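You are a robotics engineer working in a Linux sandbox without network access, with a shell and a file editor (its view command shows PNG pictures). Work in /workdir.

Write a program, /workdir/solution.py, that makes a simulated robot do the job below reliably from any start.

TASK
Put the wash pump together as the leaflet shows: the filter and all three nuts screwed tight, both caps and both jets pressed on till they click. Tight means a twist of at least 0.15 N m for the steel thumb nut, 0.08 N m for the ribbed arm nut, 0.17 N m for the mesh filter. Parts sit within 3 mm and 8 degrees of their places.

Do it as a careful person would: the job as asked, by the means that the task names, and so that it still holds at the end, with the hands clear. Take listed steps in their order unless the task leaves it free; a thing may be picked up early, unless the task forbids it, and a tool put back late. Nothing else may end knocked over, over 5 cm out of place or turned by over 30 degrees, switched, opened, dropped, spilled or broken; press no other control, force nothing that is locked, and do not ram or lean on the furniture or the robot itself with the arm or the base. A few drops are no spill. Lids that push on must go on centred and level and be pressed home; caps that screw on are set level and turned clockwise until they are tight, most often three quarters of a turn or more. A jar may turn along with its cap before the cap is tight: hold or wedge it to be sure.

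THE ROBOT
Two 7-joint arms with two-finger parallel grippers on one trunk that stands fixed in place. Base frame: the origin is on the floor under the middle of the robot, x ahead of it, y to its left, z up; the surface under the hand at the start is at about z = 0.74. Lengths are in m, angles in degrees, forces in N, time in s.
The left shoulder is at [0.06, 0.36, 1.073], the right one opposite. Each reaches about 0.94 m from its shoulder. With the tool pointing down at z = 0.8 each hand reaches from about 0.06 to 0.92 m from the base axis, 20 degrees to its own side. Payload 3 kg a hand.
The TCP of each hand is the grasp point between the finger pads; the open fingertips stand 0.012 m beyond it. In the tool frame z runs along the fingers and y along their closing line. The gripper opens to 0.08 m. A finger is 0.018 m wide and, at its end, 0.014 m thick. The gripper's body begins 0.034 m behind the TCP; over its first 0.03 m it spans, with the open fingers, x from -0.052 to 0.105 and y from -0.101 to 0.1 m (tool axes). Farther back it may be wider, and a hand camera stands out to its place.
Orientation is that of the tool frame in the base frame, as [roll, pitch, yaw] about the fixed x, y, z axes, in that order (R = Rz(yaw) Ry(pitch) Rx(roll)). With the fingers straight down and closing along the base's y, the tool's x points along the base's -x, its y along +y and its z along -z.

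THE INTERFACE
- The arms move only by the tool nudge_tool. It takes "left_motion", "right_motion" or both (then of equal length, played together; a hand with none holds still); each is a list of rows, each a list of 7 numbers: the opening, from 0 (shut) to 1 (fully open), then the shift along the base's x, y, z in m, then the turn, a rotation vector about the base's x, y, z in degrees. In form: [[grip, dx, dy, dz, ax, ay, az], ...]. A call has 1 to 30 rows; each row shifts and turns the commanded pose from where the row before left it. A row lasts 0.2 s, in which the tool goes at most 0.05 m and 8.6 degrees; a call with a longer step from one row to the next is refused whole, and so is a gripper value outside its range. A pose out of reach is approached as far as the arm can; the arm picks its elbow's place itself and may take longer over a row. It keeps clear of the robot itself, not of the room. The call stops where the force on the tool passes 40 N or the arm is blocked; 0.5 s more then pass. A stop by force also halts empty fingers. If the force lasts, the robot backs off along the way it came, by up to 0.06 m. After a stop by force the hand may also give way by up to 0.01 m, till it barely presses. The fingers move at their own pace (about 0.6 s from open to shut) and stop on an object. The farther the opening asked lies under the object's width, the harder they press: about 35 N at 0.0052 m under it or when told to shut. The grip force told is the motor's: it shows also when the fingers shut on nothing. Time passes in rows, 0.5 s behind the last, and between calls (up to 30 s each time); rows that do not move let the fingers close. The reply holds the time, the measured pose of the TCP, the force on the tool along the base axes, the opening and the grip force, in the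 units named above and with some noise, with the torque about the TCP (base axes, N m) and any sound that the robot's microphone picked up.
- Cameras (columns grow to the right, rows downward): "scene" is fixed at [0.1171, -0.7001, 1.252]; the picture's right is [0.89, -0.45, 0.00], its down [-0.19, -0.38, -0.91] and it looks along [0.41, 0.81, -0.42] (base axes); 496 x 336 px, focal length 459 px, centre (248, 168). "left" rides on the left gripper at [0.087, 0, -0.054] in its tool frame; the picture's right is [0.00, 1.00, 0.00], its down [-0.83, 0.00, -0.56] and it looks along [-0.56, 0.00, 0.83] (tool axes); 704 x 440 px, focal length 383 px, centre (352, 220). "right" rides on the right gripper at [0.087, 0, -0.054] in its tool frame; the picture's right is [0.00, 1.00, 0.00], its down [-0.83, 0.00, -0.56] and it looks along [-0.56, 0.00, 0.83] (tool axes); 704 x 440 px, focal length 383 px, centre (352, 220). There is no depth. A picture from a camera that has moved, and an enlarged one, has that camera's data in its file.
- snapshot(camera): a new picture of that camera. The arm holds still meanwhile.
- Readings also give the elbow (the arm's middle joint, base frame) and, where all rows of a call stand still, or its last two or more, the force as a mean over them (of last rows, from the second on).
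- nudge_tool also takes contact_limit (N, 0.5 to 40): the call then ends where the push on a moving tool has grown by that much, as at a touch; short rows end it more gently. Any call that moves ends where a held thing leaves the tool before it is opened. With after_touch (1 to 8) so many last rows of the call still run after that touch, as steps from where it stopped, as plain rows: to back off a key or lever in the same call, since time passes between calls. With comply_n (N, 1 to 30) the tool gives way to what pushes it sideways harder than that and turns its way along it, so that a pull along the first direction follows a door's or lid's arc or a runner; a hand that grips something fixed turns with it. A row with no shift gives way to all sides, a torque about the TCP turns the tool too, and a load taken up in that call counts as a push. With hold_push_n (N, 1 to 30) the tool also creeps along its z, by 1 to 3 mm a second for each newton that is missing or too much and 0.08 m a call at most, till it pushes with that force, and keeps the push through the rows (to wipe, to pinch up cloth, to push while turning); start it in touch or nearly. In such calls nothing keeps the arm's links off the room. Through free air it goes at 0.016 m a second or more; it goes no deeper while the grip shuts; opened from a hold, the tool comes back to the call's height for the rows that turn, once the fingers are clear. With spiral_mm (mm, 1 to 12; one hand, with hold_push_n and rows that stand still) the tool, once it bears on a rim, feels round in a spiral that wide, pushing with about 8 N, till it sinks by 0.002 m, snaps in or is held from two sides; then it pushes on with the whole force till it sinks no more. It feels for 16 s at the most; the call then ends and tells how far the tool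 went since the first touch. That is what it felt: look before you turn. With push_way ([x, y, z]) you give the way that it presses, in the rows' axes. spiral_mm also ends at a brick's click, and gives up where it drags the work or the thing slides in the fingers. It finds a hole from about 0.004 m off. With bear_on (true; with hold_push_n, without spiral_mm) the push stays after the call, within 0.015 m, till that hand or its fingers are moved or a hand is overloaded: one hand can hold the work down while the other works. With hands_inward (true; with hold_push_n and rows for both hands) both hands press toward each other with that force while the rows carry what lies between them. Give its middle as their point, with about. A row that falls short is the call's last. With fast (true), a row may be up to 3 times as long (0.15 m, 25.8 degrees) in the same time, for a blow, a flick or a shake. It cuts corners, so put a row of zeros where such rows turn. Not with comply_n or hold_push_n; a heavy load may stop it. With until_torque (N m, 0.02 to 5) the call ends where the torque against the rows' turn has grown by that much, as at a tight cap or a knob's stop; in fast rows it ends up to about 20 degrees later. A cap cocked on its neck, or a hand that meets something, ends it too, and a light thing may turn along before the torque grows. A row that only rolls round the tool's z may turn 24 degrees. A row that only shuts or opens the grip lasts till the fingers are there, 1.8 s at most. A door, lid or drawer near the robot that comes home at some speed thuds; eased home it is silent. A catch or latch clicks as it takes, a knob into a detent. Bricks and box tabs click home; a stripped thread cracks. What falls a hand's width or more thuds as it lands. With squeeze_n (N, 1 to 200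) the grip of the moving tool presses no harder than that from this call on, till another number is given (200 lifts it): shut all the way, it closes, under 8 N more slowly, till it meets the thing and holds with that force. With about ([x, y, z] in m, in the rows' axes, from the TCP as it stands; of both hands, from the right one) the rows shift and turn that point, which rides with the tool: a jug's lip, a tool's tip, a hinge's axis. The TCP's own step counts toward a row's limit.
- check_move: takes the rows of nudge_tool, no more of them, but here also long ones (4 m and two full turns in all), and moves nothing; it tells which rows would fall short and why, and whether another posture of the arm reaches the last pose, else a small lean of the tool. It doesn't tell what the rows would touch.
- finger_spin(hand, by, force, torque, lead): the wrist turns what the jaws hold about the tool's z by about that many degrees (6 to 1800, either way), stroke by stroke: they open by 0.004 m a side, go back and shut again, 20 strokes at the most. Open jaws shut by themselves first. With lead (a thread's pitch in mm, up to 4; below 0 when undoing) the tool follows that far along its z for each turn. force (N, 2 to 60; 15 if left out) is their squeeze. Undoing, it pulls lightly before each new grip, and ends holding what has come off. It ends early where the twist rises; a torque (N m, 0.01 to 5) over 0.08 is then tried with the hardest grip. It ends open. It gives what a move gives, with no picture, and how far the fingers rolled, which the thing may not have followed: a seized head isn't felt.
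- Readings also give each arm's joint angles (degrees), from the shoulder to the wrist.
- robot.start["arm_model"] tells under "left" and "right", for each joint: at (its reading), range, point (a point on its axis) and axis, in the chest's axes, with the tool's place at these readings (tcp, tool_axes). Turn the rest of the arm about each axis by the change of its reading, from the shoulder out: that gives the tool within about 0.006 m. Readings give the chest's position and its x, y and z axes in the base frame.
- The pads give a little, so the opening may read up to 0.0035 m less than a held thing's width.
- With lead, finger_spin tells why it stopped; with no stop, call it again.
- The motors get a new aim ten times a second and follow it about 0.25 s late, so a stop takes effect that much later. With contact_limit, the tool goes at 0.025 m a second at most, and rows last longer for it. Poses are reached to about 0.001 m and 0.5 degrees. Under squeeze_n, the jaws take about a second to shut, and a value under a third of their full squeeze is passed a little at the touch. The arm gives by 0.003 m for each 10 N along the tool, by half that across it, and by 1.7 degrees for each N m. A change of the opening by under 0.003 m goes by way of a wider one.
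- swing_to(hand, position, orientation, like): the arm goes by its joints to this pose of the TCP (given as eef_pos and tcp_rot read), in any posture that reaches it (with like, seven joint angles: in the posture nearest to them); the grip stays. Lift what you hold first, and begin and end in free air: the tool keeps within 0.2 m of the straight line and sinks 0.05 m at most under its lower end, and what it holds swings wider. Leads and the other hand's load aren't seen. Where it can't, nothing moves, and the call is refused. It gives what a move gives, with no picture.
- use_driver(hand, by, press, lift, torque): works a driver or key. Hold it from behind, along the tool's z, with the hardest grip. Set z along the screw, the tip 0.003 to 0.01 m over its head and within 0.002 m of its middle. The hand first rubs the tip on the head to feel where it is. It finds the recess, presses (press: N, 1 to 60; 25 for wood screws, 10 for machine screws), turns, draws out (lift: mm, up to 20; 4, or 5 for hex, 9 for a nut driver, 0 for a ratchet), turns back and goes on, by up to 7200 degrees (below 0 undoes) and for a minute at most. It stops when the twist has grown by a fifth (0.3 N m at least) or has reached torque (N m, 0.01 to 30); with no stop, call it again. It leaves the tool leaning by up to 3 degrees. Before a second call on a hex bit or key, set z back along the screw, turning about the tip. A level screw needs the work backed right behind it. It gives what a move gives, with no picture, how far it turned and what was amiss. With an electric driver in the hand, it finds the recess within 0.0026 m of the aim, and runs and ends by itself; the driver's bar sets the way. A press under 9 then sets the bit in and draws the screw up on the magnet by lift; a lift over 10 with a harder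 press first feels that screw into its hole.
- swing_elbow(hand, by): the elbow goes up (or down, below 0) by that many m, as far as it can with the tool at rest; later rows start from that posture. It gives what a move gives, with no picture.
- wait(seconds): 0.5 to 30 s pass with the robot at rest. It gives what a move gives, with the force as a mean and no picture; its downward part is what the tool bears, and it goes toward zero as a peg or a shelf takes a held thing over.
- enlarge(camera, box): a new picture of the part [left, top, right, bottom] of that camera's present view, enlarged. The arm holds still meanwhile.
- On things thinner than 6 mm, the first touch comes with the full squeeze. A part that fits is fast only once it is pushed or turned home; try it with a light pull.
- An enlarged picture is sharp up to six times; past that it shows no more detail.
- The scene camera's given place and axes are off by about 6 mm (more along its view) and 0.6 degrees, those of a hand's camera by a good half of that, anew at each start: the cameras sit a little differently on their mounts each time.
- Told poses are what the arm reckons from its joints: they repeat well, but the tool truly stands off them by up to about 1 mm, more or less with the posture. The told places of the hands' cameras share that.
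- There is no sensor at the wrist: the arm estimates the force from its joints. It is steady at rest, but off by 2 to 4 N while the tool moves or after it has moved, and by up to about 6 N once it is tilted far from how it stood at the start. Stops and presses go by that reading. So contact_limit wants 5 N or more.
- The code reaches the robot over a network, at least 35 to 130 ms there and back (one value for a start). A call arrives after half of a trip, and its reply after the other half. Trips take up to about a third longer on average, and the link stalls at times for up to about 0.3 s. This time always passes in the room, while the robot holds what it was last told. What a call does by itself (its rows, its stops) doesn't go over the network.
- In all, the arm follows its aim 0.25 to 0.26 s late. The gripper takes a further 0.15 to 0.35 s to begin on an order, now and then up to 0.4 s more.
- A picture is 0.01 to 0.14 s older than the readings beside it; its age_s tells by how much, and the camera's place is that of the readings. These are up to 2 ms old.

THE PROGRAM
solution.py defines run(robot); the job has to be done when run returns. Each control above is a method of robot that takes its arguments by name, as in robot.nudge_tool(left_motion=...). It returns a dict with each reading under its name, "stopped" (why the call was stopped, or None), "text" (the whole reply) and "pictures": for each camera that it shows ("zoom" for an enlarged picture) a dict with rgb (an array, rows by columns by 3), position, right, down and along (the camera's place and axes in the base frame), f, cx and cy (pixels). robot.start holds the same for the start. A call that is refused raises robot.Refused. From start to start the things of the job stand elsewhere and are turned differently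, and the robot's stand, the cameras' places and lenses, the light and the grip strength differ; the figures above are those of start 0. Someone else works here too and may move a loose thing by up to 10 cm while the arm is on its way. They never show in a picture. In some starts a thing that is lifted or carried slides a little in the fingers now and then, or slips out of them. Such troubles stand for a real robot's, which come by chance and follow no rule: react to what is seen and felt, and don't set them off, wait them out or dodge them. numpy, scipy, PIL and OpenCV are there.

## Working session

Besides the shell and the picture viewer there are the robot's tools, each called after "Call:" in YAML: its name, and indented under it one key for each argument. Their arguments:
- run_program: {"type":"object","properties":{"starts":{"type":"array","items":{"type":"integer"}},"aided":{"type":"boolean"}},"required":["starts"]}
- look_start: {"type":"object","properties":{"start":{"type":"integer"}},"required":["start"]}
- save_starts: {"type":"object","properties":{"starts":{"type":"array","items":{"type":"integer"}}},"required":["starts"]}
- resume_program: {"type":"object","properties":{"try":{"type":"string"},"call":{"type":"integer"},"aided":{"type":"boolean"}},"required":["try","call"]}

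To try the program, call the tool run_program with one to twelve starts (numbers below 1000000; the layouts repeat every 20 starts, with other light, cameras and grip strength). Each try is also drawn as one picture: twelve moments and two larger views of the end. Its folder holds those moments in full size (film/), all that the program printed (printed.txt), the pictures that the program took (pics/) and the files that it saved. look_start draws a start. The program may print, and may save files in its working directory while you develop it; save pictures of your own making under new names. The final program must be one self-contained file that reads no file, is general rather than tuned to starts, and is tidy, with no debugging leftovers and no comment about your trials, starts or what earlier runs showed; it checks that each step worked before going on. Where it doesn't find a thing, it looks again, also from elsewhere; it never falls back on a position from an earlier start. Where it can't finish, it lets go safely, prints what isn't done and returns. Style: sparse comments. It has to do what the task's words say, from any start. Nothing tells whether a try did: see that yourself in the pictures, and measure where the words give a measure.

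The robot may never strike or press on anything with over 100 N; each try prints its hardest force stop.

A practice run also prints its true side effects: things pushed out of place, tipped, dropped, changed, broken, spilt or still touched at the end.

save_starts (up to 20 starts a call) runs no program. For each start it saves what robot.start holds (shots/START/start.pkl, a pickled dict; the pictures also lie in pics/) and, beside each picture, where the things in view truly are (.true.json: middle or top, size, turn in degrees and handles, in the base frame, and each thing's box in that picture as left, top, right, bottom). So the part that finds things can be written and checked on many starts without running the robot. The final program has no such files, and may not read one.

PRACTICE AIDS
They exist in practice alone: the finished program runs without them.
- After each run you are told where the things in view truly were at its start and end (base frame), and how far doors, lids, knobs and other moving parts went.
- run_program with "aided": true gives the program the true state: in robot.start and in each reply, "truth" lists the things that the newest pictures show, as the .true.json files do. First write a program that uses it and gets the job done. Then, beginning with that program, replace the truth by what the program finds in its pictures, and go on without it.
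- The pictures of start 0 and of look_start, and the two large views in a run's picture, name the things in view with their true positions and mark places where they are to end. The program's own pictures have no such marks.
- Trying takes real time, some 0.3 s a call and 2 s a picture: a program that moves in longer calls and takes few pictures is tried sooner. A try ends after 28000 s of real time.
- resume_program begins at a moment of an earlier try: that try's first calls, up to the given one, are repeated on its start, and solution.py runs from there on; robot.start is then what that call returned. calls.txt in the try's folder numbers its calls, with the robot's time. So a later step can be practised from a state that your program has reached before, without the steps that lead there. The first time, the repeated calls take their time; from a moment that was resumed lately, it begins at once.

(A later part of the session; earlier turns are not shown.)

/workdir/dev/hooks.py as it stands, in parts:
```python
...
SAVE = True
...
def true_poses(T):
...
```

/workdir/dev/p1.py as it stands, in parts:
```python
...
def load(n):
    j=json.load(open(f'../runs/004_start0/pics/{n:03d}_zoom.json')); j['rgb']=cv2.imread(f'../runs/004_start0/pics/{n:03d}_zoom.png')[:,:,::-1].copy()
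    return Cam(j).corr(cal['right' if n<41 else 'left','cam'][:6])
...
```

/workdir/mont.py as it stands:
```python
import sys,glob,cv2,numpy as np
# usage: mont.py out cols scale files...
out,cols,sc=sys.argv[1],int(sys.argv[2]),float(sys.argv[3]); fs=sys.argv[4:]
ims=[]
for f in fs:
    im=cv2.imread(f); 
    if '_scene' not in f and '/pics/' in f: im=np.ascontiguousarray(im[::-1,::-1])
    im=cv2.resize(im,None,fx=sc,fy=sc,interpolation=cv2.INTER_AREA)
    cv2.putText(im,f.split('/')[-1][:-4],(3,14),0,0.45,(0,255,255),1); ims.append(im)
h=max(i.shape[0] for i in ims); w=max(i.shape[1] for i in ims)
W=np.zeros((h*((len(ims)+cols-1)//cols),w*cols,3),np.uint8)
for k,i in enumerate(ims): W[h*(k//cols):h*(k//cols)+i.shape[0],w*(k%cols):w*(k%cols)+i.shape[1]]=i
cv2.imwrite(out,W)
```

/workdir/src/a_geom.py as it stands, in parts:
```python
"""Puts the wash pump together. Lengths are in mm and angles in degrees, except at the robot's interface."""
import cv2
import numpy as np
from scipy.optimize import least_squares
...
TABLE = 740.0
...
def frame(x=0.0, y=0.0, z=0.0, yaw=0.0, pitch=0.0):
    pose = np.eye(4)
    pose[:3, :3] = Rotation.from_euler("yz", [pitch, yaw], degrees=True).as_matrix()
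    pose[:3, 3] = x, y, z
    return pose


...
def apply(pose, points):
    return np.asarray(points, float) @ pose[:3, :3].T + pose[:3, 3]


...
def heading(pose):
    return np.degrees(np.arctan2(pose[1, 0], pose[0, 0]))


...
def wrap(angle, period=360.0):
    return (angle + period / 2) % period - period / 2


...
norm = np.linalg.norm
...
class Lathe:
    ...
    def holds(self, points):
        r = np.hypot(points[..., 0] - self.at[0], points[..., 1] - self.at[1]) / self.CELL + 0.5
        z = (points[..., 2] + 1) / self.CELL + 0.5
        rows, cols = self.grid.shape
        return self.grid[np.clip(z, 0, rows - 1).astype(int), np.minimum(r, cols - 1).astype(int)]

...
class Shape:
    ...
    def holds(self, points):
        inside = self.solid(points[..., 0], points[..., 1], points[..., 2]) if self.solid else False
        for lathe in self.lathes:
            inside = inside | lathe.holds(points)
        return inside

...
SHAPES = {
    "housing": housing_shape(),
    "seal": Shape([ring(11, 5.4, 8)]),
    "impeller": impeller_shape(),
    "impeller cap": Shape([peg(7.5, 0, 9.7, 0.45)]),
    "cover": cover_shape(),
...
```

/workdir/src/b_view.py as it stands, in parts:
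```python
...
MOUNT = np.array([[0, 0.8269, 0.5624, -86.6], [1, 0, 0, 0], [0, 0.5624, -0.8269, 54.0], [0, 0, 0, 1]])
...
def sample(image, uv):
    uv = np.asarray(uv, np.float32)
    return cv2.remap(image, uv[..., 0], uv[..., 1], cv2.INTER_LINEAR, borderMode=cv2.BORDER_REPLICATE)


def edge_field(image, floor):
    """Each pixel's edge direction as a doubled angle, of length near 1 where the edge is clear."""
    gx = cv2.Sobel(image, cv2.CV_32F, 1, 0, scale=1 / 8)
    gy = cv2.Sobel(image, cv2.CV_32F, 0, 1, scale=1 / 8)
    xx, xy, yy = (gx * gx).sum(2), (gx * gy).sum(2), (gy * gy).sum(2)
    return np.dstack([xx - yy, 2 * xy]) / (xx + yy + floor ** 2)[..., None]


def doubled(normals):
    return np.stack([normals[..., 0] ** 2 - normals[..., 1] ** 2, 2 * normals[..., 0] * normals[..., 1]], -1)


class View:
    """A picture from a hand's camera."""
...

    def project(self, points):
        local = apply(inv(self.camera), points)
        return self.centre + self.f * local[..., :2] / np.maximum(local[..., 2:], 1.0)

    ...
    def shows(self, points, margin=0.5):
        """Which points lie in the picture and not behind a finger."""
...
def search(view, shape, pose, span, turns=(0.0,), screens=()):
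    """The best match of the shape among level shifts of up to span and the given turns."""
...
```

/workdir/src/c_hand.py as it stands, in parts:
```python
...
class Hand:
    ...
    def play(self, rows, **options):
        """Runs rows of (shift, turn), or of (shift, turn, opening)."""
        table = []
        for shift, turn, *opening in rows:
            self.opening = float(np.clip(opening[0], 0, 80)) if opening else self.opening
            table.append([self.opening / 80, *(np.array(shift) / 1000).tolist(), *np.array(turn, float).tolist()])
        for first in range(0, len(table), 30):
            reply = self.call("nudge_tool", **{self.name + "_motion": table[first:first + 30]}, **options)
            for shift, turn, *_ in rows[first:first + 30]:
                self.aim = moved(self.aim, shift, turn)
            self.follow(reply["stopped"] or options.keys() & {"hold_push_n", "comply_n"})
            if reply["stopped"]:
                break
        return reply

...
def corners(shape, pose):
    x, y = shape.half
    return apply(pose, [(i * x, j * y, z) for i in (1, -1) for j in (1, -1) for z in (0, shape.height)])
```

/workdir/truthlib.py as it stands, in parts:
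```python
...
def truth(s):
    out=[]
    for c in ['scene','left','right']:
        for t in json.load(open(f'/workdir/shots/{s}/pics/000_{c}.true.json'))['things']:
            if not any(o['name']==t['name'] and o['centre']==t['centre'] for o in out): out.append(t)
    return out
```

Call:
run_program:
  starts: [32,33,34,35,36,37,38,39]
  aided: true

```text
start 32: the program ran to its end; ended at 17 s after 14 calls; force stops 0; side effects: none; picture: runs/020_start32/film.png
truly, at the start (base frame, m): pump housing middle [0.534, -0.056, 0.764], turned -94.0 degrees; shaft seal middle [0.341, 0.138, 0.744], turned 165.0 degrees; pump impeller middle [0.326, -0.025, 0.75], turned 112.0 degrees; pump cover middle [0.555, 0.149, 0.778], turned 42.0 degrees; thrust ring middle [0.353, 0.048, 0.745], turned -176.0 degrees; spare spray arm middle [0.341, 0.244, 0.749], turned -171.0 degrees; drain valve middle [0.666, 0.023, 0.757], turned -19.0 degrees; coarse strainer middle [0.553, -0.244, 0.759], turned 37.0 degrees; steel thumb nut middle [0.399, -0.032, 0.749], turned 46.0 degrees; steel thumb nut middle [0.373, -0.154, 0.749], turned 102.0 degrees; ribbed arm nut middle [0.282, -0.113, 0.748], turned 173.0 degrees; spray jet middle [0.641, -0.292, 0.746], turned 125.0 degrees; valve cap middle [0.663, -0.166, 0.752], turned 55.0 degrees; mesh filter middle [0.346, -0.246, 0.763], turned 139.0 degrees; red cartridge middle [0.42, 0.31, 0.763], turned -90.0 degrees; acrylic knob middle [0.505, 0.34, 0.751], turned -90.0 degrees
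truly, at the end (base frame, m): pump housing middle [0.534, -0.056, 0.764], turned -94.0 degrees; shaft seal middle [0.341, 0.138, 0.744], turned 165.0 degrees; pump impeller middle [0.326, -0.025, 0.75], turned 112.0 degrees; pump cover middle [0.555, 0.149, 0.778], turned 42.0 degrees; thrust ring middle [0.353, 0.048, 0.745], turned -176.0 degrees; spare spray arm middle [0.341, 0.244, 0.749], turned -171.0 degrees; drain valve middle [0.666, 0.023, 0.757], turned -19.0 degrees; coarse strainer middle [0.553, -0.244, 0.759], turned 37.0 degrees; impeller cap middle [0.28, 0.109, 0.745], turned 133.0 degrees; steel thumb nut middle [0.399, -0.032, 0.749], turned 46.0 degrees; steel thumb nut middle [0.373, -0.154, 0.749], turned 102.0 degrees; ribbed arm nut middle [0.282, -0.113, 0.748], turned 173.0 degrees; spray jet middle [0.359, -0.09, 0.746], turned 126.0 degrees; spray jet middle [0.641, -0.292, 0.746], turned 125.0 degrees; valve cap middle [0.663, -0.166, 0.752], turned 55.0 degrees; mesh filter middle [0.346, -0.246, 0.763], turned 139.0 degrees

start 33: the program crashed; ended at 0 s after 1 calls; force stops 0; side effects: none; picture: runs/020_start33/film.png
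truly, at the start (base frame, m): pump housing middle [0.525, 0.05, 0.764], turned -90.0 degrees; shaft seal middle [0.323, 0.219, 0.744], turned -124.0 degrees; pump impeller middle [0.392, 0.271, 0.75], turned -81.0 degrees; pump cover middle [0.507, 0.291, 0.778], turned -132.0 degrees; thrust ring middle [0.296, 0.266, 0.745], turned -89.0 degrees; spare spray arm middle [0.328, 0.095, 0.749], turned -167.0 degrees; drain valve middle [0.563, 0.191, 0.757], turned -115.0 degrees; coarse strainer middle [0.569, -0.123, 0.759], turned -153.0 degrees; impeller cap middle [0.627, 0.111, 0.745], turned 69.0 degrees; steel thumb nut middle [0.374, -0.104, 0.749], turned 49.0 degrees; steel thumb nut middle [0.65, -0.073, 0.749], turned 43.0 degrees; ribbed arm nut middle [0.332, -0.158, 0.748], turned 109.0 degrees; spray jet middle [0.326, -0.076, 0.746], turned -69.0 degrees; spray jet middle [0.327, -0.029, 0.746], turned 118.0 degrees; valve cap middle [0.647, 0.063, 0.752], turned -127.0 degrees; mesh filter middle [0.485, -0.17, 0.763], turned -176.0 degrees
truly, at the end (base frame, m): pump housing middle [0.525, 0.05, 0.764], turned -90.0 degrees; shaft seal middle [0.323, 0.219, 0.744], turned -124.0 degrees; pump impeller middle [0.392, 0.271, 0.75], turned -81.0 degrees; pump cover middle [0.507, 0.291, 0.778], turned -132.0 degrees; thrust ring middle [0.296, 0.266, 0.745], turned -89.0 degrees; spare spray arm middle [0.328, 0.095, 0.749], turned -167.0 degrees; drain valve middle [0.563, 0.191, 0.757], turned -115.0 degrees; coarse strainer middle [0.569, -0.123, 0.759], turned -153.0 degrees; impeller cap middle [0.627, 0.111, 0.745], turned 69.0 degrees; steel thumb nut middle [0.374, -0.104, 0.749], turned 49.0 degrees; steel thumb nut middle [0.65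, -0.073, 0.749], turned 43.0 degrees; ribbed arm nut middle [0.332, -0.158, 0.748], turned 109.0 degrees; spray jet middle [0.326, -0.076, 0.746], turned -69.0 degrees; spray jet middle [0.327, -0.029, 0.746], turned 118.0 degrees; valve cap middle [0.647, 0.063, 0.752], turned -127.0 degrees; mesh filter middle [0.485, -0.17, 0.763], turned -176.0 degrees
Traceback (most recent call last):
  File "solution.py", line 623, in run
    H['left'].move(frame(380, 500, 1060))
    ~~~~~~~~~~~~~~^^^^^^^^^^^^^^^^^^^^^^^
  File "solution.py", line 470, in move
    return self.play(self.rows_to(*poses, pace=pace) + [REST] * (not options), **options)
           ~~~~~~~~~^^^^^^^^^^^^^^^^^^^^^^^^^^^^^^^^^^^^^^^^^^^^^^^^^^^^^^^^^^^^^^^^^^^^^
  File "solution.py", line 429, in play
    reply = self.call("nudge_tool", **{self.name + "_motion": table[first:first + 30]}, **options)
  File "solution.py", line 418, in call
    reply = getattr(self.robot, control)(**arguments)
Refused: 1.0012500000000002 is not a number from 0 to 1

start 34: the program ran to its end; ended at 17 s after 14 calls; force stops 0; side effects: none; picture: runs/020_start34/film.png
truly, at the start (base frame, m): pump housing middle [0.553, -0.033, 0.764], turned 153.0 degrees; shaft seal middle [0.364, 0.04, 0.744], turned 124.0 degrees; pump impeller middle [0.42, 0.252, 0.75], turned -97.0 degrees; pump cover middle [0.605, 0.211, 0.778], turned -49.0 degrees; thrust ring middle [0.491, 0.163, 0.745], turned 82.0 degrees; spare spray arm middle [0.288, 0.171, 0.749], turned -91.0 degrees; drain valve middle [0.734, -0.224, 0.757], turned -51.0 degrees; coarse strainer middle [0.594, -0.258, 0.759], turned 86.0 degrees; impeller cap middle [0.339, 0.101, 0.745], turned 81.0 degrees; steel thumb nut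 middle [0.629, -0.195, 0.749], turned -82.0 degrees; steel thumb nut middle [0.566, -0.187, 0.749], turned -32.0 degrees; ribbed arm nut middle [0.369, 0.177, 0.748], turned -15.0 degrees; spray jet middle [0.46, -0.199, 0.746], turned 71.0 degrees; spray jet middle [0.29, -0.061, 0.746], turned 161.0 degrees; valve cap middle [0.393, -0.16, 0.752], turned 65.0 degrees; mesh filter middle [0.307, -0.222, 0.763], turned 84.0 degrees
truly, at the end (base frame, m): pump housing middle [0.553, -0.033, 0.764], turned 153.0 degrees; shaft seal middle [0.364, 0.04, 0.744], turned 124.0 degrees; pump impeller middle [0.42, 0.252, 0.75], turned -97.0 degrees; pump cover middle [0.605, 0.211, 0.778], turned -49.0 degrees; thrust ring middle [0.491, 0.163, 0.745], turned 82.0 degrees; spare spray arm middle [0.288, 0.171, 0.749], turned -91.0 degrees; drain valve middle [0.734, -0.224, 0.757], turned -51.0 degrees; coarse strainer middle [0.594, -0.258, 0.759], turned 86.0 degrees; impeller cap middle [0.339, 0.101, 0.745], turned 81.0 degrees; steel thumb nut middle [0.629, -0.195, 0.749], turned -82.0 degrees; steel thumb nut middle [0.566, -0.187, 0.749], turned -32.0 degrees; ribbed arm nut middle [0.369, 0.177, 0.748], turned -15.0 degrees; spray jet middle [0.46, -0.199, 0.746], turned 71.0 degrees; spray jet middle [0.29, -0.061, 0.746], turned 161.0 degrees; valve cap middle [0.393, -0.16, 0.752], turned 65.0 degrees; mesh filter middle [0.307, -0.222, 0.763], turned 84.0 degrees

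start 35: the program crashed; ended at 0 s after 1 calls; force stops 0; side effects: none; picture: runs/020_start35/film.png
truly, at the start (base frame, m): pump housing middle [0.551, -0.075, 0.764], turned -77.0 degrees; shaft seal middle [0.647, 0.228, 0.744], turned -23.0 degrees; pump impeller middle [0.349, 0.045, 0.75], turned 21.0 degrees; pump cover middle [0.433, 0.206, 0.778], turned -171.0 degrees; thrust ring middle [0.323, 0.121, 0.745], turned -3.0 degrees; spare spray arm middle [0.425, -0.05, 0.749], turned -90.0 degrees; drain valve middle [0.523, 0.138, 0.757], turned -36.0 degrees; coarse strainer middle [0.717, -0.281, 0.759], turned 26.0 degrees; impeller cap middle [0.51, 0.076, 0.745], turned 163.0 degrees; steel thumb nut middle [0.363, -0.249, 0.749], turned -133.0 degrees; steel thumb nut middle [0.36, -0.046, 0.749], turned 116.0 degrees; ribbed arm nut middle [0.48, -0.24, 0.748], turned -80.0 degrees; spray jet middle [0.524, -0.318, 0.746], turned -106.0 degrees; spray jet middle [0.352, -0.147, 0.746], turned 127.0 degrees; valve cap middle [0.691, -0.101, 0.752], turned -69.0 degrees; mesh filter middle [0.596, -0.273, 0.763], turned 176.0 degrees
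truly, at the end (base frame, m): pump housing middle [0.551, -0.075, 0.764], turned -77.0 degrees; shaft seal middle [0.647, 0.228, 0.744], turned -23.0 degrees; pump impeller middle [0.349, 0.045, 0.75], turned 21.0 degrees; pump cover middle [0.433, 0.206, 0.778], turned -171.0 degrees; thrust ring middle [0.323, 0.121, 0.745], turned -3.0 degrees; spare spray arm middle [0.425, -0.05, 0.749], turned -90.0 degrees; drain valve middle [0.523, 0.138, 0.757], turned -36.0 degrees; coarse strainer middle [0.717, -0.281, 0.759], turned 26.0 degrees; impeller cap middle [0.51, 0.076, 0.745], turned 163.0 degrees; steel thumb nut middle [0.363, -0.249, 0.749], turned -133.0 degrees; steel thumb nut middle [0.36, -0.046, 0.749], turned 116.0 degrees; ribbed arm nut middle [0.48, -0.24, 0.748], turned -80.0 degrees; spray jet middle [0.524, -0.318, 0.746], turned -106.0 degrees; spray jet middle [0.352, -0.147, 0.746], turned 127.0 degrees; valve cap middle [0.691, -0.101, 0.752], turned -69.0 degrees; mesh filter middle [0.596, -0.273, 0.763], turned 176.0 degrees
Traceback (most recent call last):
  File "solution.py", line 623, in run
    H['left'].move(frame(380, 500, 1060))
    ~~~~~~~~~~~~~~^^^^^^^^^^^^^^^^^^^^^^^
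  File "solution.py", line 470, in move
    return self.play(self.rows_to(*poses, pace=pace) + [REST] * (not options), **options)
           ~~~~~~~~~^^^^^^^^^^^^^^^^^^^^^^^^^^^^^^^^^^^^^^^^^^^^^^^^^^^^^^^^^^^^^^^^^^^^^
  File "solution.py", line 429, in play
    reply = self.call("nudge_tool", **{self.name + "_motion": table[first:first + 30]}, **options)
  File "solution.py", line 418, in call
    reply = getattr(self.robot, control)(**arguments)
Refused: 1.0012500000000002 is not a number from 0 to 1

start 36: the program ran to its end; ended at 16 s after 14 calls; force stops 0; side effects: none; picture: runs/020_start36/film.png
truly, at the start (base frame, m): pump housing middle [0.532, 0.0, 0.764], turned -91.0 degrees; shaft seal middle [0.316, 0.29, 0.744], turned 35.0 degrees; pump impeller middle [0.496, 0.276, 0.75], turned -155.0 degrees; pump cover middle [0.533, 0.168, 0.778], turned 81.0 degrees; thrust ring middle [0.394, 0.244, 0.745], turned 178.0 degrees; spare spray arm middle [0.493, -0.22, 0.749], turned 82.0 degrees; drain valve middle [0.603, -0.135, 0.757], turned -77.0 degrees; coarse strainer middle [0.612, -0.213, 0.759], turned -11.0 degrees; impeller cap middle [0.356, -0.153, 0.745], turned -140.0 degrees; steel thumb nut middle [0.375, 0.096, 0.749], turned 5.0 degrees; steel thumb nut middle [0.425, -0.105, 0.749], turned 161.0 degrees; ribbed arm nut middle [0.28, 0.049, 0.748], turned 173.0 degrees; spray jet middle [0.351, 0.013, 0.746], turned -66.0 degrees; spray jet middle [0.408, -0.053, 0.746], turned -15.0 degrees; valve cap middle [0.399, 0.014, 0.752], turned 19.0 degrees; mesh filter middle [0.294, -0.192, 0.763], turned 25.0 degrees
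truly, at the end (base frame, m): pump housing middle [0.532, 0.0, 0.764], turned -91.0 degrees; shaft seal middle [0.316, 0.29, 0.744], turned 35.0 degrees; pump impeller middle [0.496, 0.276, 0.75], turned -155.0 degrees; pump cover middle [0.533, 0.168, 0.778], turned 81.0 degrees; thrust ring middle [0.394, 0.244, 0.745], turned 178.0 degrees; spare spray arm middle [0.493, -0.22, 0.749], turned 82.0 degrees; drain valve middle [0.603, -0.135, 0.757], turned -77.0 degrees; coarse strainer middle [0.612, -0.213, 0.759], turned -11.0 degrees; impeller cap middle [0.356, -0.153, 0.745], turned -140.0 degrees; steel thumb nut middle [0.375, 0.096, 0.749], turned 5.0 degrees; steel thumb nut middle [0.425, -0.105, 0.749], turned 161.0 degrees; ribbed arm nut middle [0.28, 0.049, 0.748], turned 173.0 degrees; spray jet middle [0.351, 0.013, 0.746], turned -66.0 degrees; spray jet middle [0.408, -0.053, 0.746], turned -15.0 degrees; valve cap middle [0.399, 0.014, 0.752], turned 19.0 degrees; mesh filter middle [0.294, -0.192, 0.763], turned 25.0 degrees

start 37: the program ran to its end; ended at 16 s after 14 calls; force stops 0; side effects: none; picture: runs/020_start37/film.png
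truly, at the start (base frame, m): pump housing middle [0.487, 0.029, 0.764], turned -88.0 degrees; shaft seal middle [0.507, 0.296, 0.744], turned -175.0 degrees; pump impeller middle [0.355, 0.19, 0.75], turned 165.0 degrees; pump cover middle [0.601, 0.245, 0.778], turned -64.0 degrees; thrust ring middle [0.602, 0.113, 0.745], turned 151.0 degrees; spare spray arm middle [0.371, 0.011, 0.749], turned -91.0 degrees; drain valve middle [0.686, 0.14, 0.757], turned 179.0 degrees; coarse strainer middle [0.623, -0.105, 0.759], turned 96.0 degrees; impeller cap middle [0.285, 0.103, 0.745], turned 103.0 degrees; steel thumb nut middle [0.263, -0.209, 0.749], turned -32.0 degrees; steel thumb nut middle [0.584, -0.204, 0.749], turned 106.0 degrees; ribbed arm nut middle [0.747, -0.126, 0.748], turned 28.0 degrees; spray jet middle [0.322, -0.142, 0.746], turned -54.0 degrees; spray jet middle [0.48, -0.223, 0.746], turned -57.0 degrees; valve cap middle [0.613, -0.001, 0.752], turned 57.0 degrees; mesh filter middle [0.502, -0.136, 0.763], turned 113.0 degrees
truly, at the end (base frame, m): pump housing middle [0.487, 0.029, 0.764], turned -88.0 degrees; shaft seal middle [0.507, 0.296, 0.744], turned -175.0 degrees; pump impeller middle [0.355, 0.19, 0.75], turned 165.0 degrees; pump cover middle [0.601, 0.245, 0.778], turned -64.0 degrees; thrust ring middle [0.602, 0.113, 0.745], turned 151.0 degrees; spare spray arm middle [0.371, 0.011, 0.749], turned -91.0 degrees; drain valve middle [0.686, 0.14, 0.757], turned 179.0 degrees; coarse strainer middle [0.623, -0.105, 0.759], turned 96.0 degrees; impeller cap middle [0.285, 0.103, 0.745], turned 103.0 degrees; steel thumb nut middle [0.263, -0.209, 0.749], turned -32.0 degrees; steel thumb nut middle [0.584, -0.204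, 0.749], turned 106.0 degrees; ribbed arm nut middle [0.747, -0.126, 0.748], turned 28.0 degrees; spray jet middle [0.322, -0.142, 0.746], turned -54.0 degrees; spray jet middle [0.48, -0.223, 0.746], turned -57.0 degrees; valve cap middle [0.613, -0.001, 0.752], turned 57.0 degrees; mesh filter middle [0.502, -0.136, 0.763], turned 113.0 degrees

start 38: the program crashed; ended at 0 s after 1 calls; force stops 0; side effects: none; picture: runs/020_start38/film.png
truly, at the start (base frame, m): pump housing middle [0.577, -0.016, 0.764], turned -87.0 degrees; shaft seal middle [0.369, -0.093, 0.744], turned 61.0 degrees; pump impeller middle [0.386, 0.154, 0.75], turned -66.0 degrees; pump cover middle [0.617, 0.24, 0.778], turned 123.0 degrees; thrust ring middle [0.382, 0.041, 0.745], turned -36.0 degrees; spare spray arm middle [0.447, -0.005, 0.749], turned -84.0 degrees; drain valve middle [0.71, -0.163, 0.757], turned 169.0 degrees; coarse strainer middle [0.656, -0.164, 0.759], turned -103.0 degrees; impeller cap middle [0.61, 0.119, 0.745], turned -41.0 degrees; steel thumb nut middle [0.306, -0.021, 0.749], turned 96.0 degrees; steel thumb nut middle [0.44, -0.241, 0.749], turned -14.0 degrees; ribbed arm nut middle [0.491, -0.186, 0.748], turned -137.0 degrees; spray jet middle [0.36, -0.047, 0.746], turned 130.0 degrees; valve cap middle [0.677, -0.257, 0.752], turned 43.0 degrees; mesh filter middle [0.702, -0.082, 0.763], turned 94.0 degrees; red cartridge middle [0.47, 0.36, 0.763], turned -90.0 degrees
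truly, at the end (base frame, m): pump housing middle [0.577, -0.016, 0.764], turned -87.0 degrees; shaft seal middle [0.369, -0.093, 0.744], turned 61.0 degrees; pump impeller middle [0.386, 0.154, 0.75], turned -66.0 degrees; pump cover middle [0.617, 0.24, 0.778], turned 123.0 degrees; thrust ring middle [0.382, 0.041, 0.745], turned -36.0 degrees; spare spray arm middle [0.447, -0.005, 0.749], turned -84.0 degrees; drain valve middle [0.71, -0.163, 0.757], turned 169.0 degrees; coarse strainer middle [0.656, -0.164, 0.759], turned -103.0 degrees; impeller cap middle [0.61, 0.119, 0.745], turned -41.0 degrees; steel thumb nut middle [0.306, -0.021, 0.749], turned 96.0 degrees; steel thumb nut middle [0.44, -0.241, 0.749], turned -14.0 degrees; ribbed arm nut middle [0.491, -0.186, 0.748], turned -137.0 degrees; spray jet middle [0.36, -0.047, 0.746], turned 130.0 degrees; valve cap middle [0.677, -0.257, 0.752], turned 43.0 degrees; mesh filter middle [0.702, -0.082, 0.763], turned 94.0 degrees; red cartridge middle [0.47, 0.36, 0.763], turned -90.0 degrees
Traceback (most recent call last):
  File "solution.py", line 623, in run
    H['left'].move(frame(380, 500, 1060))
    ~~~~~~~~~~~~~~^^^^^^^^^^^^^^^^^^^^^^^
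  File "solution.py", line 470, in move
    return self.play(self.rows_to(*poses, pace=pace) + [REST] * (not options), **options)
           ~~~~~~~~~^^^^^^^^^^^^^^^^^^^^^^^^^^^^^^^^^^^^^^^^^^^^^^^^^^^^^^^^^^^^^^^^^^^^^
  File "solution.py", line 429, in play
    reply = self.call("nudge_tool", **{self.name + "_motion": table[first:first + 30]}, **options)
  File "solution.py", line 418, in call
    reply = getattr(self.robot, control)(**arguments)
Refused: 1.0012500000000002 is not a number from 0 to 1

start 39: the program ran to its end; ended at 18 s after 14 calls; force stops 0; side effects: none; picture: runs/020_start39/film.png
truly, at the start (base frame, m): pump housing middle [0.499, -0.006, 0.764], turned -83.0 degrees; pump impeller middle [0.29, 0.032, 0.75], turned 91.0 degrees; pump cover middle [0.361, 0.187, 0.778], turned -63.0 degrees; thrust ring middle [0.492, 0.179, 0.745], turned -180.0 degrees; spare spray arm middle [0.375, 0.0, 0.749], turned -90.0 degrees; drain valve middle [0.631, 0.146, 0.757], turned -96.0 degrees; coarse strainer middle [0.666, -0.204, 0.759], turned -84.0 degrees; steel thumb nut middle [0.663, -0.131, 0.749], turned 1.0 degrees; steel thumb nut middle [0.419, -0.236, 0.749], turned -5.0 degrees; ribbed arm nut middle [0.338, -0.155, 0.748], turned 31.0 degrees; spray jet middle [0.357, -0.213, 0.746], turned -43.0 degrees; spray jet middle [0.388, -0.166, 0.746], turned 144.0 degrees; valve cap middle [0.644, -0.01, 0.752], turned -130.0 degrees; mesh filter middle [0.298, -0.083, 0.763], turned 8.0 degrees; soap pump middle [0.62, -0.495, 0.808], turned -90.0 degrees; wash pump leaflet middle [0.819, 0.113, 0.873], turned -81.0 degrees
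truly, at the end (base frame, m): pump housing middle [0.499, -0.006, 0.764], turned -83.0 degrees; shaft seal middle [0.332, 0.277, 0.744], turned -36.0 degrees; pump impeller middle [0.29, 0.032, 0.75], turned 91.0 degrees; pump cover middle [0.361, 0.187, 0.778], turned -63.0 degrees; thrust ring middle [0.492, 0.179, 0.745], turned -180.0 degrees; spare spray arm middle [0.375, 0.0, 0.749], turned -90.0 degrees; drain valve middle [0.631, 0.146, 0.757], turned -96.0 degrees; coarse strainer middle [0.666, -0.204, 0.759], turned -84.0 degrees; impeller cap middle [0.308, -0.028, 0.745], turned -85.0 degrees; steel thumb nut middle [0.663, -0.131, 0.749], turned 1.0 degrees; steel thumb nut middle [0.419, -0.236, 0.749], turned -5.0 degrees; ribbed arm nut middle [0.338, -0.155, 0.748], turned 31.0 degrees; spray jet middle [0.357, -0.213, 0.746], turned -43.0 degrees; spray jet middle [0.388, -0.166, 0.746], turned 144.0 degrees; valve cap middle [0.644, -0.01, 0.752], turned -130.0 degrees; mesh filter middle [0.298, -0.083, 0.763], turned 8.0 degrees
```

```bash
cd /workdir
sed -i 's/self.opening = float(np.clip(opening\[0\], 0, 80)) if opening else self.opening/self.opening = float(np.clip(opening[0] if opening else self.opening, 0, 80))/' src/c_hand.py
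python3 - <<'EOF'
import pickle,glob
seen=set()
for f in sorted(glob.glob('/workdir/runs/0[12][90]_start*/survey.pkl')):
    S=pickle.load(open(f,'rb'))
    L={(t['name'],tuple(t['centre']),t['yaw'],tuple(t['size'])) for s in S for t in s['truth'] if 'leaflet' in t['name']}
    print(f.split('/')[3],[l for l in L])
    for s in S:
        for t in s['truth']:
            if t['name'] not in seen: seen.add(t['name']); 
print(seen)
EOF
python3 mont.py /tmp/m.png 3 0.72 runs/019_start31/pics/0*[0-9]_right.png runs/019_start31/pics/0*_left.png; ls runs/019_start31/pics/*.png
```

```text
019_start21 []
019_start22 []
019_start23 [('wash pump leaflet', (0.826, -0.015, 0.873), -73.0, (0.42, 0.193, 0.265))]
019_start25 []
019_start26 []
019_start27 []
019_start28 []
019_start29 []
019_start30 []
019_start31 []
020_start32 [('wash pump leaflet', (0.818, -0.041, 0.873), -95.0, (0.42, 0.193, 0.265))]
020_start34 []
020_start36 []
020_start37 []
020_start39 [('wash pump leaflet', (0.819, 0.113, 0.873), -81.0, (0.42, 0.193, 0.265))]
{'valve cap', 'shaft seal', 'soap pump', 'rubber seat', 'thrust ring', 'wash pump leaflet', 'pump cover', 'steel thumb nut', 'mesh filter', 'ribbed arm nut', 'pump housing', 'ribbed spout cap', 'spare spray arm', 'pump impeller', 'coarse strainer', 'swing spout', 'spray jet', 'drain valve', 'impeller cap'}
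runs/019_start31/pics/000_left.png
runs/019_start31/pics/000_right.png
runs/019_start31/pics/000_scene.png
runs/019_start31/pics/003_right.png
runs/019_start31/pics/006_right.png
runs/019_start31/pics/008_right.png
runs/019_start31/pics/012_left.png
runs/019_start31/pics/014_left.png
runs/019_start31/pics/016_left.png
```

View /tmp/m.png

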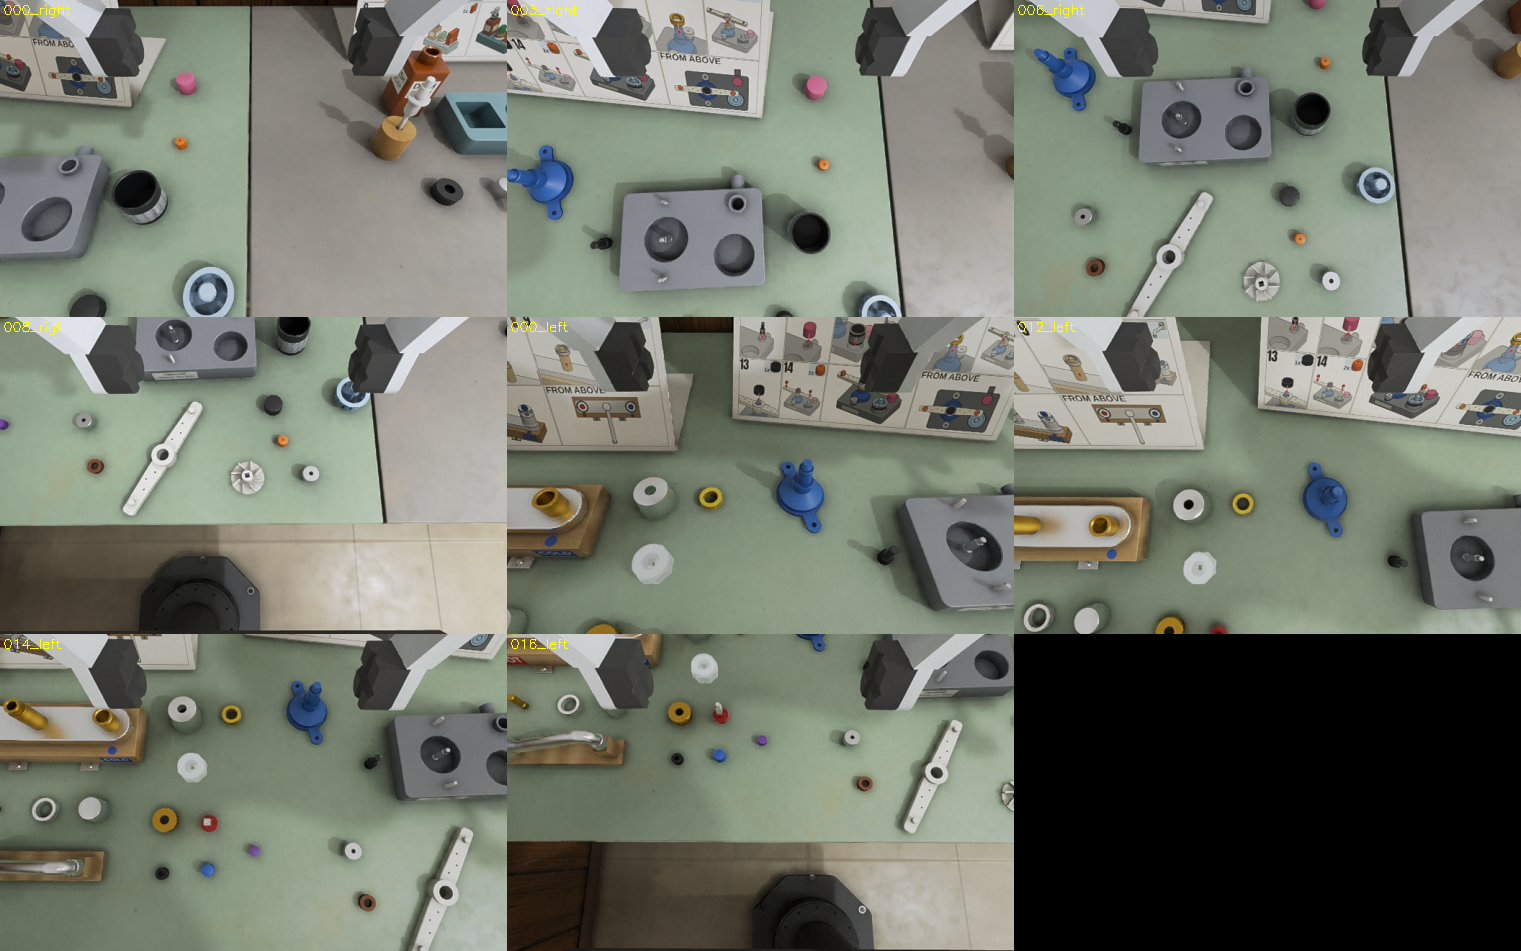

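```bash
cd /workdir; export OPENBLAS_NUM_THREADS=1; cat > dev/sv.py <<'EOF'
import pickle,glob,sys,time
sys.path.insert(0,'/workdir'); import truthlib
src=''.join(open('/workdir/'+f).read() for f in sorted(glob.glob('src/*.py',root_dir='/workdir'))+['dev/hooks.py'])
exec(src); SAVE=False
class FH:
    def __init__(s,name): s.name=name; s.mount=MOUNT; s.side=1 if name=='left' else -1
def surveys():
    for f in sorted(glob.glob('/workdir/runs/0[12][90]_start*/survey.pkl')):
        n=int(f.split('start')[1].split('/')[0]); H={k:FH(k) for k in ('left','right')}; V=[]
        for s in pickle.load(open(f,'rb')):
            h=H[s['hand']]; h.pose=s['tool']; h.gap=s['gap']; V.append(View(h,s['pic']))
        yield n,V,[(k,p) for k,p in true_poses(truthlib.truth(n%20)) if k in SHAPES]
EOF
cat > dev/c1.py <<'EOF'
exec(open('/workdir/dev/sv.py').read())
LEV={'housing':30,'seal':8,'impeller':2,'impeller cap':9.7,'cover':3.8,'thumb nut':18,'valve':14,'valve cap':24,'filter':45.9,'strainer':22.9,'thrust ring':10,'spray arm':9.1,'arm nut':15.4,'jet':10.2}
C={k:[] for k in LEV}; C['finger']=[]; M=[]
g=np.stack(np.meshgrid(np.arange(-100,100,1.),np.arange(-70,70,1.),[0.]),-1).reshape(-1,3)
for n,V,T in surveys():
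    for v in V:
        lg=np.log(v.image+12); gr=lg[...,1]-(lg[...,0]+lg[...,2])/2
        ok=(gr>np.percentile(gr,72))&(gr<np.percentile(gr,92))
        mat=np.median(lg[ok],0); M.append((n,v.hand.name,np.round(np.exp(mat)-12),round(float(np.median(gr[ok])),3),round(v.grain,1)))
        c=lg-mat; F=np.dstack([c.mean(2),c[...,0]-c[...,1],c[...,2]-c[...,1]])
        for k,p in T:
            sh=SHAPES[k]
            if not v.shows(corners(sh,p)).all(): continue
            q=search(v,sh,p,7,(-1,0,1) if sh.period else (0,))
            pts=g+[0,0,LEV[k]-.8]; pts=pts[sh.holds(pts)]
            C[k].append(np.median(sample(F,v.project(apply(q,pts))[None])[0],0))
for m in M[::3]: print(m)
for k,c in C.items():
    if c: c=np.array(c); print('%-13s'%k,len(c),np.round(np.median(c,0),2),'lo',np.round(np.percentile(c,3,axis=0),2),'hi',np.round(np.percentile(c,97,axis=0),2))
EOF
python3 dev/c1.py
```

```text
(21, 'right', array([137., 156., 130.], dtype=float32), 0.144, 1.4)
(21, 'left', array([106., 114.,  88.], dtype=float32), 0.144, 1.8)
(22, 'right', array([123., 133., 111.], dtype=float32), 0.114, 1.0)
(22, 'left', array([126., 140., 117.], dtype=float32), 0.13, 1.2)
(23, 'right', array([148., 172., 151.], dtype=float32), 0.126, 1.5)
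(23, 'left', array([105., 124., 106.], dtype=float32), 0.147, 1.3)
(25, 'right', array([139., 140., 113.], dtype=float32), 0.119, 0.8)
(25, 'left', array([118., 119.,  91.], dtype=float32), 0.128, 1.0)
(26, 'right', array([146., 159., 136.], dtype=float32), 0.111, 1.2)
(26, 'left', array([149., 162., 137.], dtype=float32), 0.117, 1.8)
(27, 'right', array([142., 154., 130.], dtype=float32), 0.113, 0.7)
(27, 'left', array([106., 114.,  95.], dtype=float32), 0.115, 0.9)
(28, 'right', array([143., 153., 126.], dtype=float32), 0.119, 1.5)
(28, 'left', array([114., 118.,  94.], dtype=float32), 0.117, 0.9)
(29, 'right', array([143., 159., 138.], dtype=float32), 0.114, 1.0)
(29, 'left', array([122., 134., 113.], dtype=float32), 0.122, 0.9)
(30, 'right', array([129., 138., 117.], dtype=float32), 0.103, 1.6)
(30, 'left', array([129., 136., 112.], dtype=float32), 0.112, 1.6)
(31, 'right', array([140., 156., 137.], dtype=float32), 0.112, 0.7)
(31, 'left', array([121., 133., 112.], dtype=float32), 0.122, 1.0)
(32, 'right', array([149., 152., 120.], dtype=float32), 0.123, 1.0)
(32, 'left', array([121., 127.,  97.], dtype=float32), 0.14, 1.1)
(34, 'right', array([162., 168., 138.], dtype=float32), 0.114, 0.8)
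(34, 'left', array([111., 119.,  96.], dtype=float32), 0.128, 0.8)
(36, 'right', array([167., 184., 164.], dtype=float32), 0.097, 0.7)
(36, 'left', array([157., 169., 144.], dtype=float32), 0.109, 1.3)
(37, 'right', array([131., 146., 121.], dtype=float32), 0.136, 1.1)
(37, 'left', array([118., 131., 108.], dtype=float32), 0.134, 0.9)
(39, 'right', array([141., 155., 131.], dtype=float32), 0.118, 0.7)
(39, 'left', array([107., 116.,  97.], dtype=float32), 0.12, 0.8)
housing       23 [-0.03  0.08  0.17] lo [-0.12  0.07  0.16] hi [0.24 0.08 0.18]
seal          38 [-0.55  0.44 -0.11] lo [-0.68  0.41 -0.14] hi [-0.24  0.48 -0.07]
impeller      30 [0.15 0.1  0.08] lo [-0.09  0.08  0.06] hi [0.34 0.12 0.11]
impeller cap  33 [-0.19  0.38  0.67] lo [-0.37  0.33  0.56] hi [0.11 0.48 0.8 ]
cover         25 [-0.43 -0.32  0.6 ] lo [-0.49 -0.35  0.58] hi [-0.26 -0.29  0.62]
thumb nut     83 [0.25 0.09 0.13] lo [-0.03  0.06  0.1 ] hi [0.68 0.11 0.19]
valve         42 [-1.15  0.04  0.08] lo [-1.35  0.01  0.05] hi [-0.8   0.06  0.1 ]
valve cap     43 [0.03 0.62 0.36] lo [-0.11  0.43  0.31] hi [0.21 0.69 0.38]
filter        28 [-0.86  0.07  0.11] lo [-1.04  0.05  0.09] hi [-0.63  0.08  0.13]
strainer      36 [ 0.24 -0.01  0.2 ] lo [ 0.17 -0.03  0.16] hi [0.34 0.02 0.23]
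thrust ring   37 [-0.01  0.19 -0.77] lo [-0.17  0.12 -0.94] hi [ 0.24  0.25 -0.57]
spray arm     27 [0.37 0.09 0.13] lo [0.25 0.06 0.1 ] hi [0.59 0.12 0.17]
arm nut       37 [-0.77  0.09  0.14] lo [-0.96  0.08  0.13] hi [-0.19  0.1   0.16]
jet           71 [-0.19  0.54 -0.47] lo [-0.34  0.34 -0.64] hi [ 0.14  0.63 -0.28]
```

```bash
cd /workdir; export OPENBLAS_NUM_THREADS=1; cat > src/d_find.py <<'EOF'


# ---------------------------------------------------------------- finding things on the mat

# The height at which a thing shows its outline best, and its colour against the mat's: brightness, red, blue.
LOOKS = {
    "housing": (30.0, (0.0, 0.08, 0.17)),
    "seal": (8.0, (-0.5, 0.44, -0.11)),
    "impeller": (2.0, (0.15, 0.1, 0.08)),
    "impeller cap": (9.5, (-0.15, 0.39, 0.67)),
    "cover": (3.8, (-0.4, -0.32, 0.6)),
    "thumb nut": (17.8, (0.3, 0.09, 0.13)),
    "valve": (13.6, (-1.1, 0.04, 0.08)),
    "valve cap": (23.8, (0.03, 0.58, 0.35)),
    "filter": (45.6, (-0.85, 0.07, 0.11)),
    "strainer": (22.6, (0.25, -0.01, 0.2)),
    "thrust ring": (9.8, (0.0, 0.19, -0.75)),
    "spray arm": (9.1, (0.4, 0.09, 0.13)),
    "arm nut": (15.4, (-0.65, 0.09, 0.14)),
    "jet": (10.2, (-0.15, 0.5, -0.46)),
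}
AREA = np.array([[120.0, -620.0], [1040.0, 620.0]])


def likeness(tints, colour):
    off = tints - np.float32(colour)
    spread = 0.045 + 0.2 * np.hypot(*colour[1:])
    return np.exp(-0.5 * ((off[..., 0] / 0.4) ** 2 + (off[..., 1] ** 2 + off[..., 2] ** 2) / spread ** 2))


def bare(tints):
    """How surely each pixel shows the mat."""
    off = np.hypot(tints[..., 1] + tints[..., 2], 0.6 * (tints[..., 1] - tints[..., 2]))
    return np.clip((0.15 - off) / 0.05, 0, 1) * (tints[..., 0] > -0.8)


def grid(low, high, cell, z):
    xs, ys = np.arange(low[0], high[0], cell), np.arange(low[1], high[1], cell)
    return np.stack(np.meshgrid(xs, ys, [z]), -1)[:, :, 0]


def flattened(view, points):
    """Where the points of a level grid lie in the picture, and which of them it shows."""
    uv = view.project(points).astype(np.float32)
    return uv, cv2.remap(view.open_pixels, uv[..., 0], uv[..., 1], cv2.INTER_NEAREST) > 0


def stencils(shape, level, cell, yaw):
    """The thing's outline, face and surround at that height, as seen from above."""
    size = int((norm(shape.half) if shape.period else shape.radius) / cell + 12 / cell)
    points = grid([-size * cell] * 2, [(size + 0.5) * cell] * 2, cell, level - 0.7)
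    face = shape.holds(apply(frame(yaw=-yaw), points)).astype(np.uint8)
    edges = shape.edges[abs(shape.edges[:, 2] - level) < 1.6]
    places, along = apply(frame(yaw=yaw), edges[:, :3]), apply(frame(yaw=yaw), edges[:, 3:])
    outline = np.zeros(face.shape + (2,), np.float32)
    np.add.at(outline, tuple(np.round(places[:, 1::-1] / cell + size).astype(int).T), -doubled(along[:, :2]) / len(edges))
    body = cv2.fillConvexPoly(face.copy(), cv2.convexHull(cv2.findNonZero(face)), 1)
    away = cv2.distanceTransform(1 - body, cv2.DIST_L2, 3) * cell
    surround = (away > 3) & (away < 9)
    return outline, np.float32(face / face.sum()), np.float32(surround / surround.sum())


def spot(views, name, count=4):
    """The likeliest places of a thing in one hand's pictures, as (score, pose)."""
    shape, (level, colour) = SHAPES[name], LOOKS[name]
    turning = shape.period >= 180
    cell = 2.5 if turning else 1.25
    middles = np.array([view.aim_point() for view in views])
    points = grid(np.maximum(middles.min(0) - 420, AREA[0]), np.minimum(middles.max(0) + 420, AREA[1]), cell, TABLE + level)
    layers, counts = np.zeros(points.shape[:2] + (4,), np.float32), np.full(points.shape[:2], 1e-3, np.float32)
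    for view in views:
        uv, seen = flattened(view, points)
        tints = sample(view.tints, uv)
        field = edge_field(sample(view.image, uv), 3 * view.grain + 2)
        layers += np.dstack([field, likeness(tints, colour), bare(tints)]) * seen[..., None]
        counts += seen
    layers = [np.ascontiguousarray(layers[..., k] / counts) for k in range(4)]
    best, yaws = np.zeros(counts.shape, np.float32), np.zeros(counts.shape)
    for yaw in range(0, shape.period, 4) if turning else (0,):
        outline, face, surround = stencils(shape, level, cell, yaw)
        edge = sum(cv2.filter2D(layers[k], -1, np.ascontiguousarray(outline[..., k])) for k in (0, 1))
        score = np.maximum(edge, 0) * cv2.filter2D(layers[2], -1, face) * (0.25 + cv2.filter2D(layers[3], -1, surround))
        yaws[score > best] = yaw
        best = np.maximum(best, score)
    found = []
    for _ in range(count):
        row, col = np.unravel_index(best.argmax(), best.shape)
        found.append((float(best[row, col]), frame(*points[row, col, :2], TABLE, yaws[row, col])))
        cv2.circle(best, (int(col), int(row)), int(max(shape.half.min(), 14) / cell), 0, -1)
    return found
EOF
python3 - <<'EOF'
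s=open('/workdir/src/b_view.py').read()
s=s.replace('''    def project(self, points):''','''    @cached_property
    def tints(self):
        """Each pixel's brightness, red and blue against the mat's, as logarithms."""
        logs = np.log(self.image + 12)
        green = logs[..., 1] - (logs[..., 0] + logs[..., 2]) / 2
        mat = (green > 0.075) & (green < 0.22)
        logs = logs - np.median(logs[mat] if mat.any() else logs[0], axis=0)
        return np.dstack([logs.mean(2), logs[..., 0] - logs[..., 1], logs[..., 2] - logs[..., 1]])

    @cached_property
    def open_pixels(self):
        """The pixels that no finger covers."""
        rows, cols = self.rgb.shape[:2]
        rays = grid((2, 2), (cols, rows), 4, 0.0)
        rays = np.dstack([(rays[..., :2] - self.centre) / self.f, np.ones(rays.shape[:2])]) * 300
        shown = self.shows(apply(self.camera, rays.reshape(-1, 3)), 2.5).reshape(rays.shape[:2])
        return cv2.resize(shown.astype(np.uint8), (cols, rows), interpolation=cv2.INTER_NEAREST)

    def aim_point(self):
        """Where the camera's axis meets the table."""
        camera = self.camera
        return camera[:2, 3] + camera[:2, 2] * (TABLE - camera[2, 3]) / camera[2, 2]

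    def project(self, points):''')
open('/workdir/src/b_view.py','w').write(s)
s=open('/workdir/src/a_geom.py').read()
s=s.replace("import cv2\n","from functools import cached_property\n\nimport cv2\n",1)
open('/workdir/src/a_geom.py','w').write(s)
EOF
cat > dev/c2.py <<'EOF'
exec(open('/workdir/dev/sv.py').read())
R={k:[] for k in LOOKS}
part=int(sys.argv[1])
for i,(n,V,T) in enumerate(surveys()):
    if i%2!=part: continue
    t=time.time()
    for k in LOOKS:
        C=sorted(spot(V[:3],k)+spot(V[3:],k),key=lambda c:-c[0])
        tru=[p for m,p in T if m==k]; per=SHAPES[k].period
        good=lambda c,p: norm(c[1][:2,3]-p[:2,3])<9 and (per<180 or abs(wrap(heading(c[1])-heading(p),per))<8)
        g=min(max([c[0] for c in C if good(c,p)]+[0]) for p in tru)
        b=max([c for c in C if not any(good(c,p) for p in tru)],key=lambda c:c[0])
        R[k].append((n,g,b[0],b[1][:2,3]))
    print(n,round(time.time()-t,1),end='; ')
print()
for k,r in R.items():
    print('%-13s'%k,' '.join('%2d/%-2d'%(100*g,100*b) for n,g,b,p in r),[(n,p.round().tolist()) for n,g,b,p in r if b>.8*g])
EOF
python3 dev/c2.py 0 > /tmp/a0 & python3 dev/c2.py 1 > /tmp/a1; wait; cat /tmp/a0 /tmp/a1
```

```text
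21 13.0; 23 12.7; 26 12.5; 28 13.0; 30 12.9; 32 13.7; 36 14.1; 22 13.0; 25 12.7; 27 12.6; 29 12.9; 31 12.8; 34 13.9; 37 14.3; 
housing       76/20 78/22 67/15 73/51 88/22 79/19 81/18 []
seal          89/18 79/15 72/16 92/9  85/14 85/12 68/14 []
impeller      37/28 47/23 86/30 53/26 76/31 80/23 80/32 []
impeller cap  64/1  67/2  58/2  78/2  76/7  66/3  66/2  []
cover         62/4  73/4  62/5  62/6  70/10 65/4  60/5  []
thumb nut     99/40 92/45 85/47 88/39 107/55 85/46 94/43 []
valve         46/32 29/43 44/35 48/40 30/47 46/45 42/45 [(25, [398.0, 374.0]), (29, [350.0, 475.0]), (31, [450.0, 326.0]), (34, [351.0, 419.0]), (37, [349.0, 474.0])]
valve cap     79/8  88/10 78/15 85/63 78/13 88/12 80/13 []
filter        62/7  80/8  66/9  53/9  68/7  90/8  73/8  []
strainer      98/17 100/27 103/21 85/23 80/15 96/31 92/29 []
thrust ring   85/13 89/18 71/21 98/20 94/16 91/20 78/17 []
spray arm     61/42 72/44 76/47 75/45 68/43 74/46 75/46 []
arm nut       68/16 63/16 83/19 82/19 80/17 84/21 71/21 []
jet           55/4  62/4  57/12 58/3  62/6  65/4  69/8  []Traceback (most recent call last):
  File "/workdir/dev/c2.py", line 11, in <module>
    g=min(max([c[0] for c in C if good(c,p)]+[0]) for p in tru)
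ValueError: min() iterable argument is empty
```

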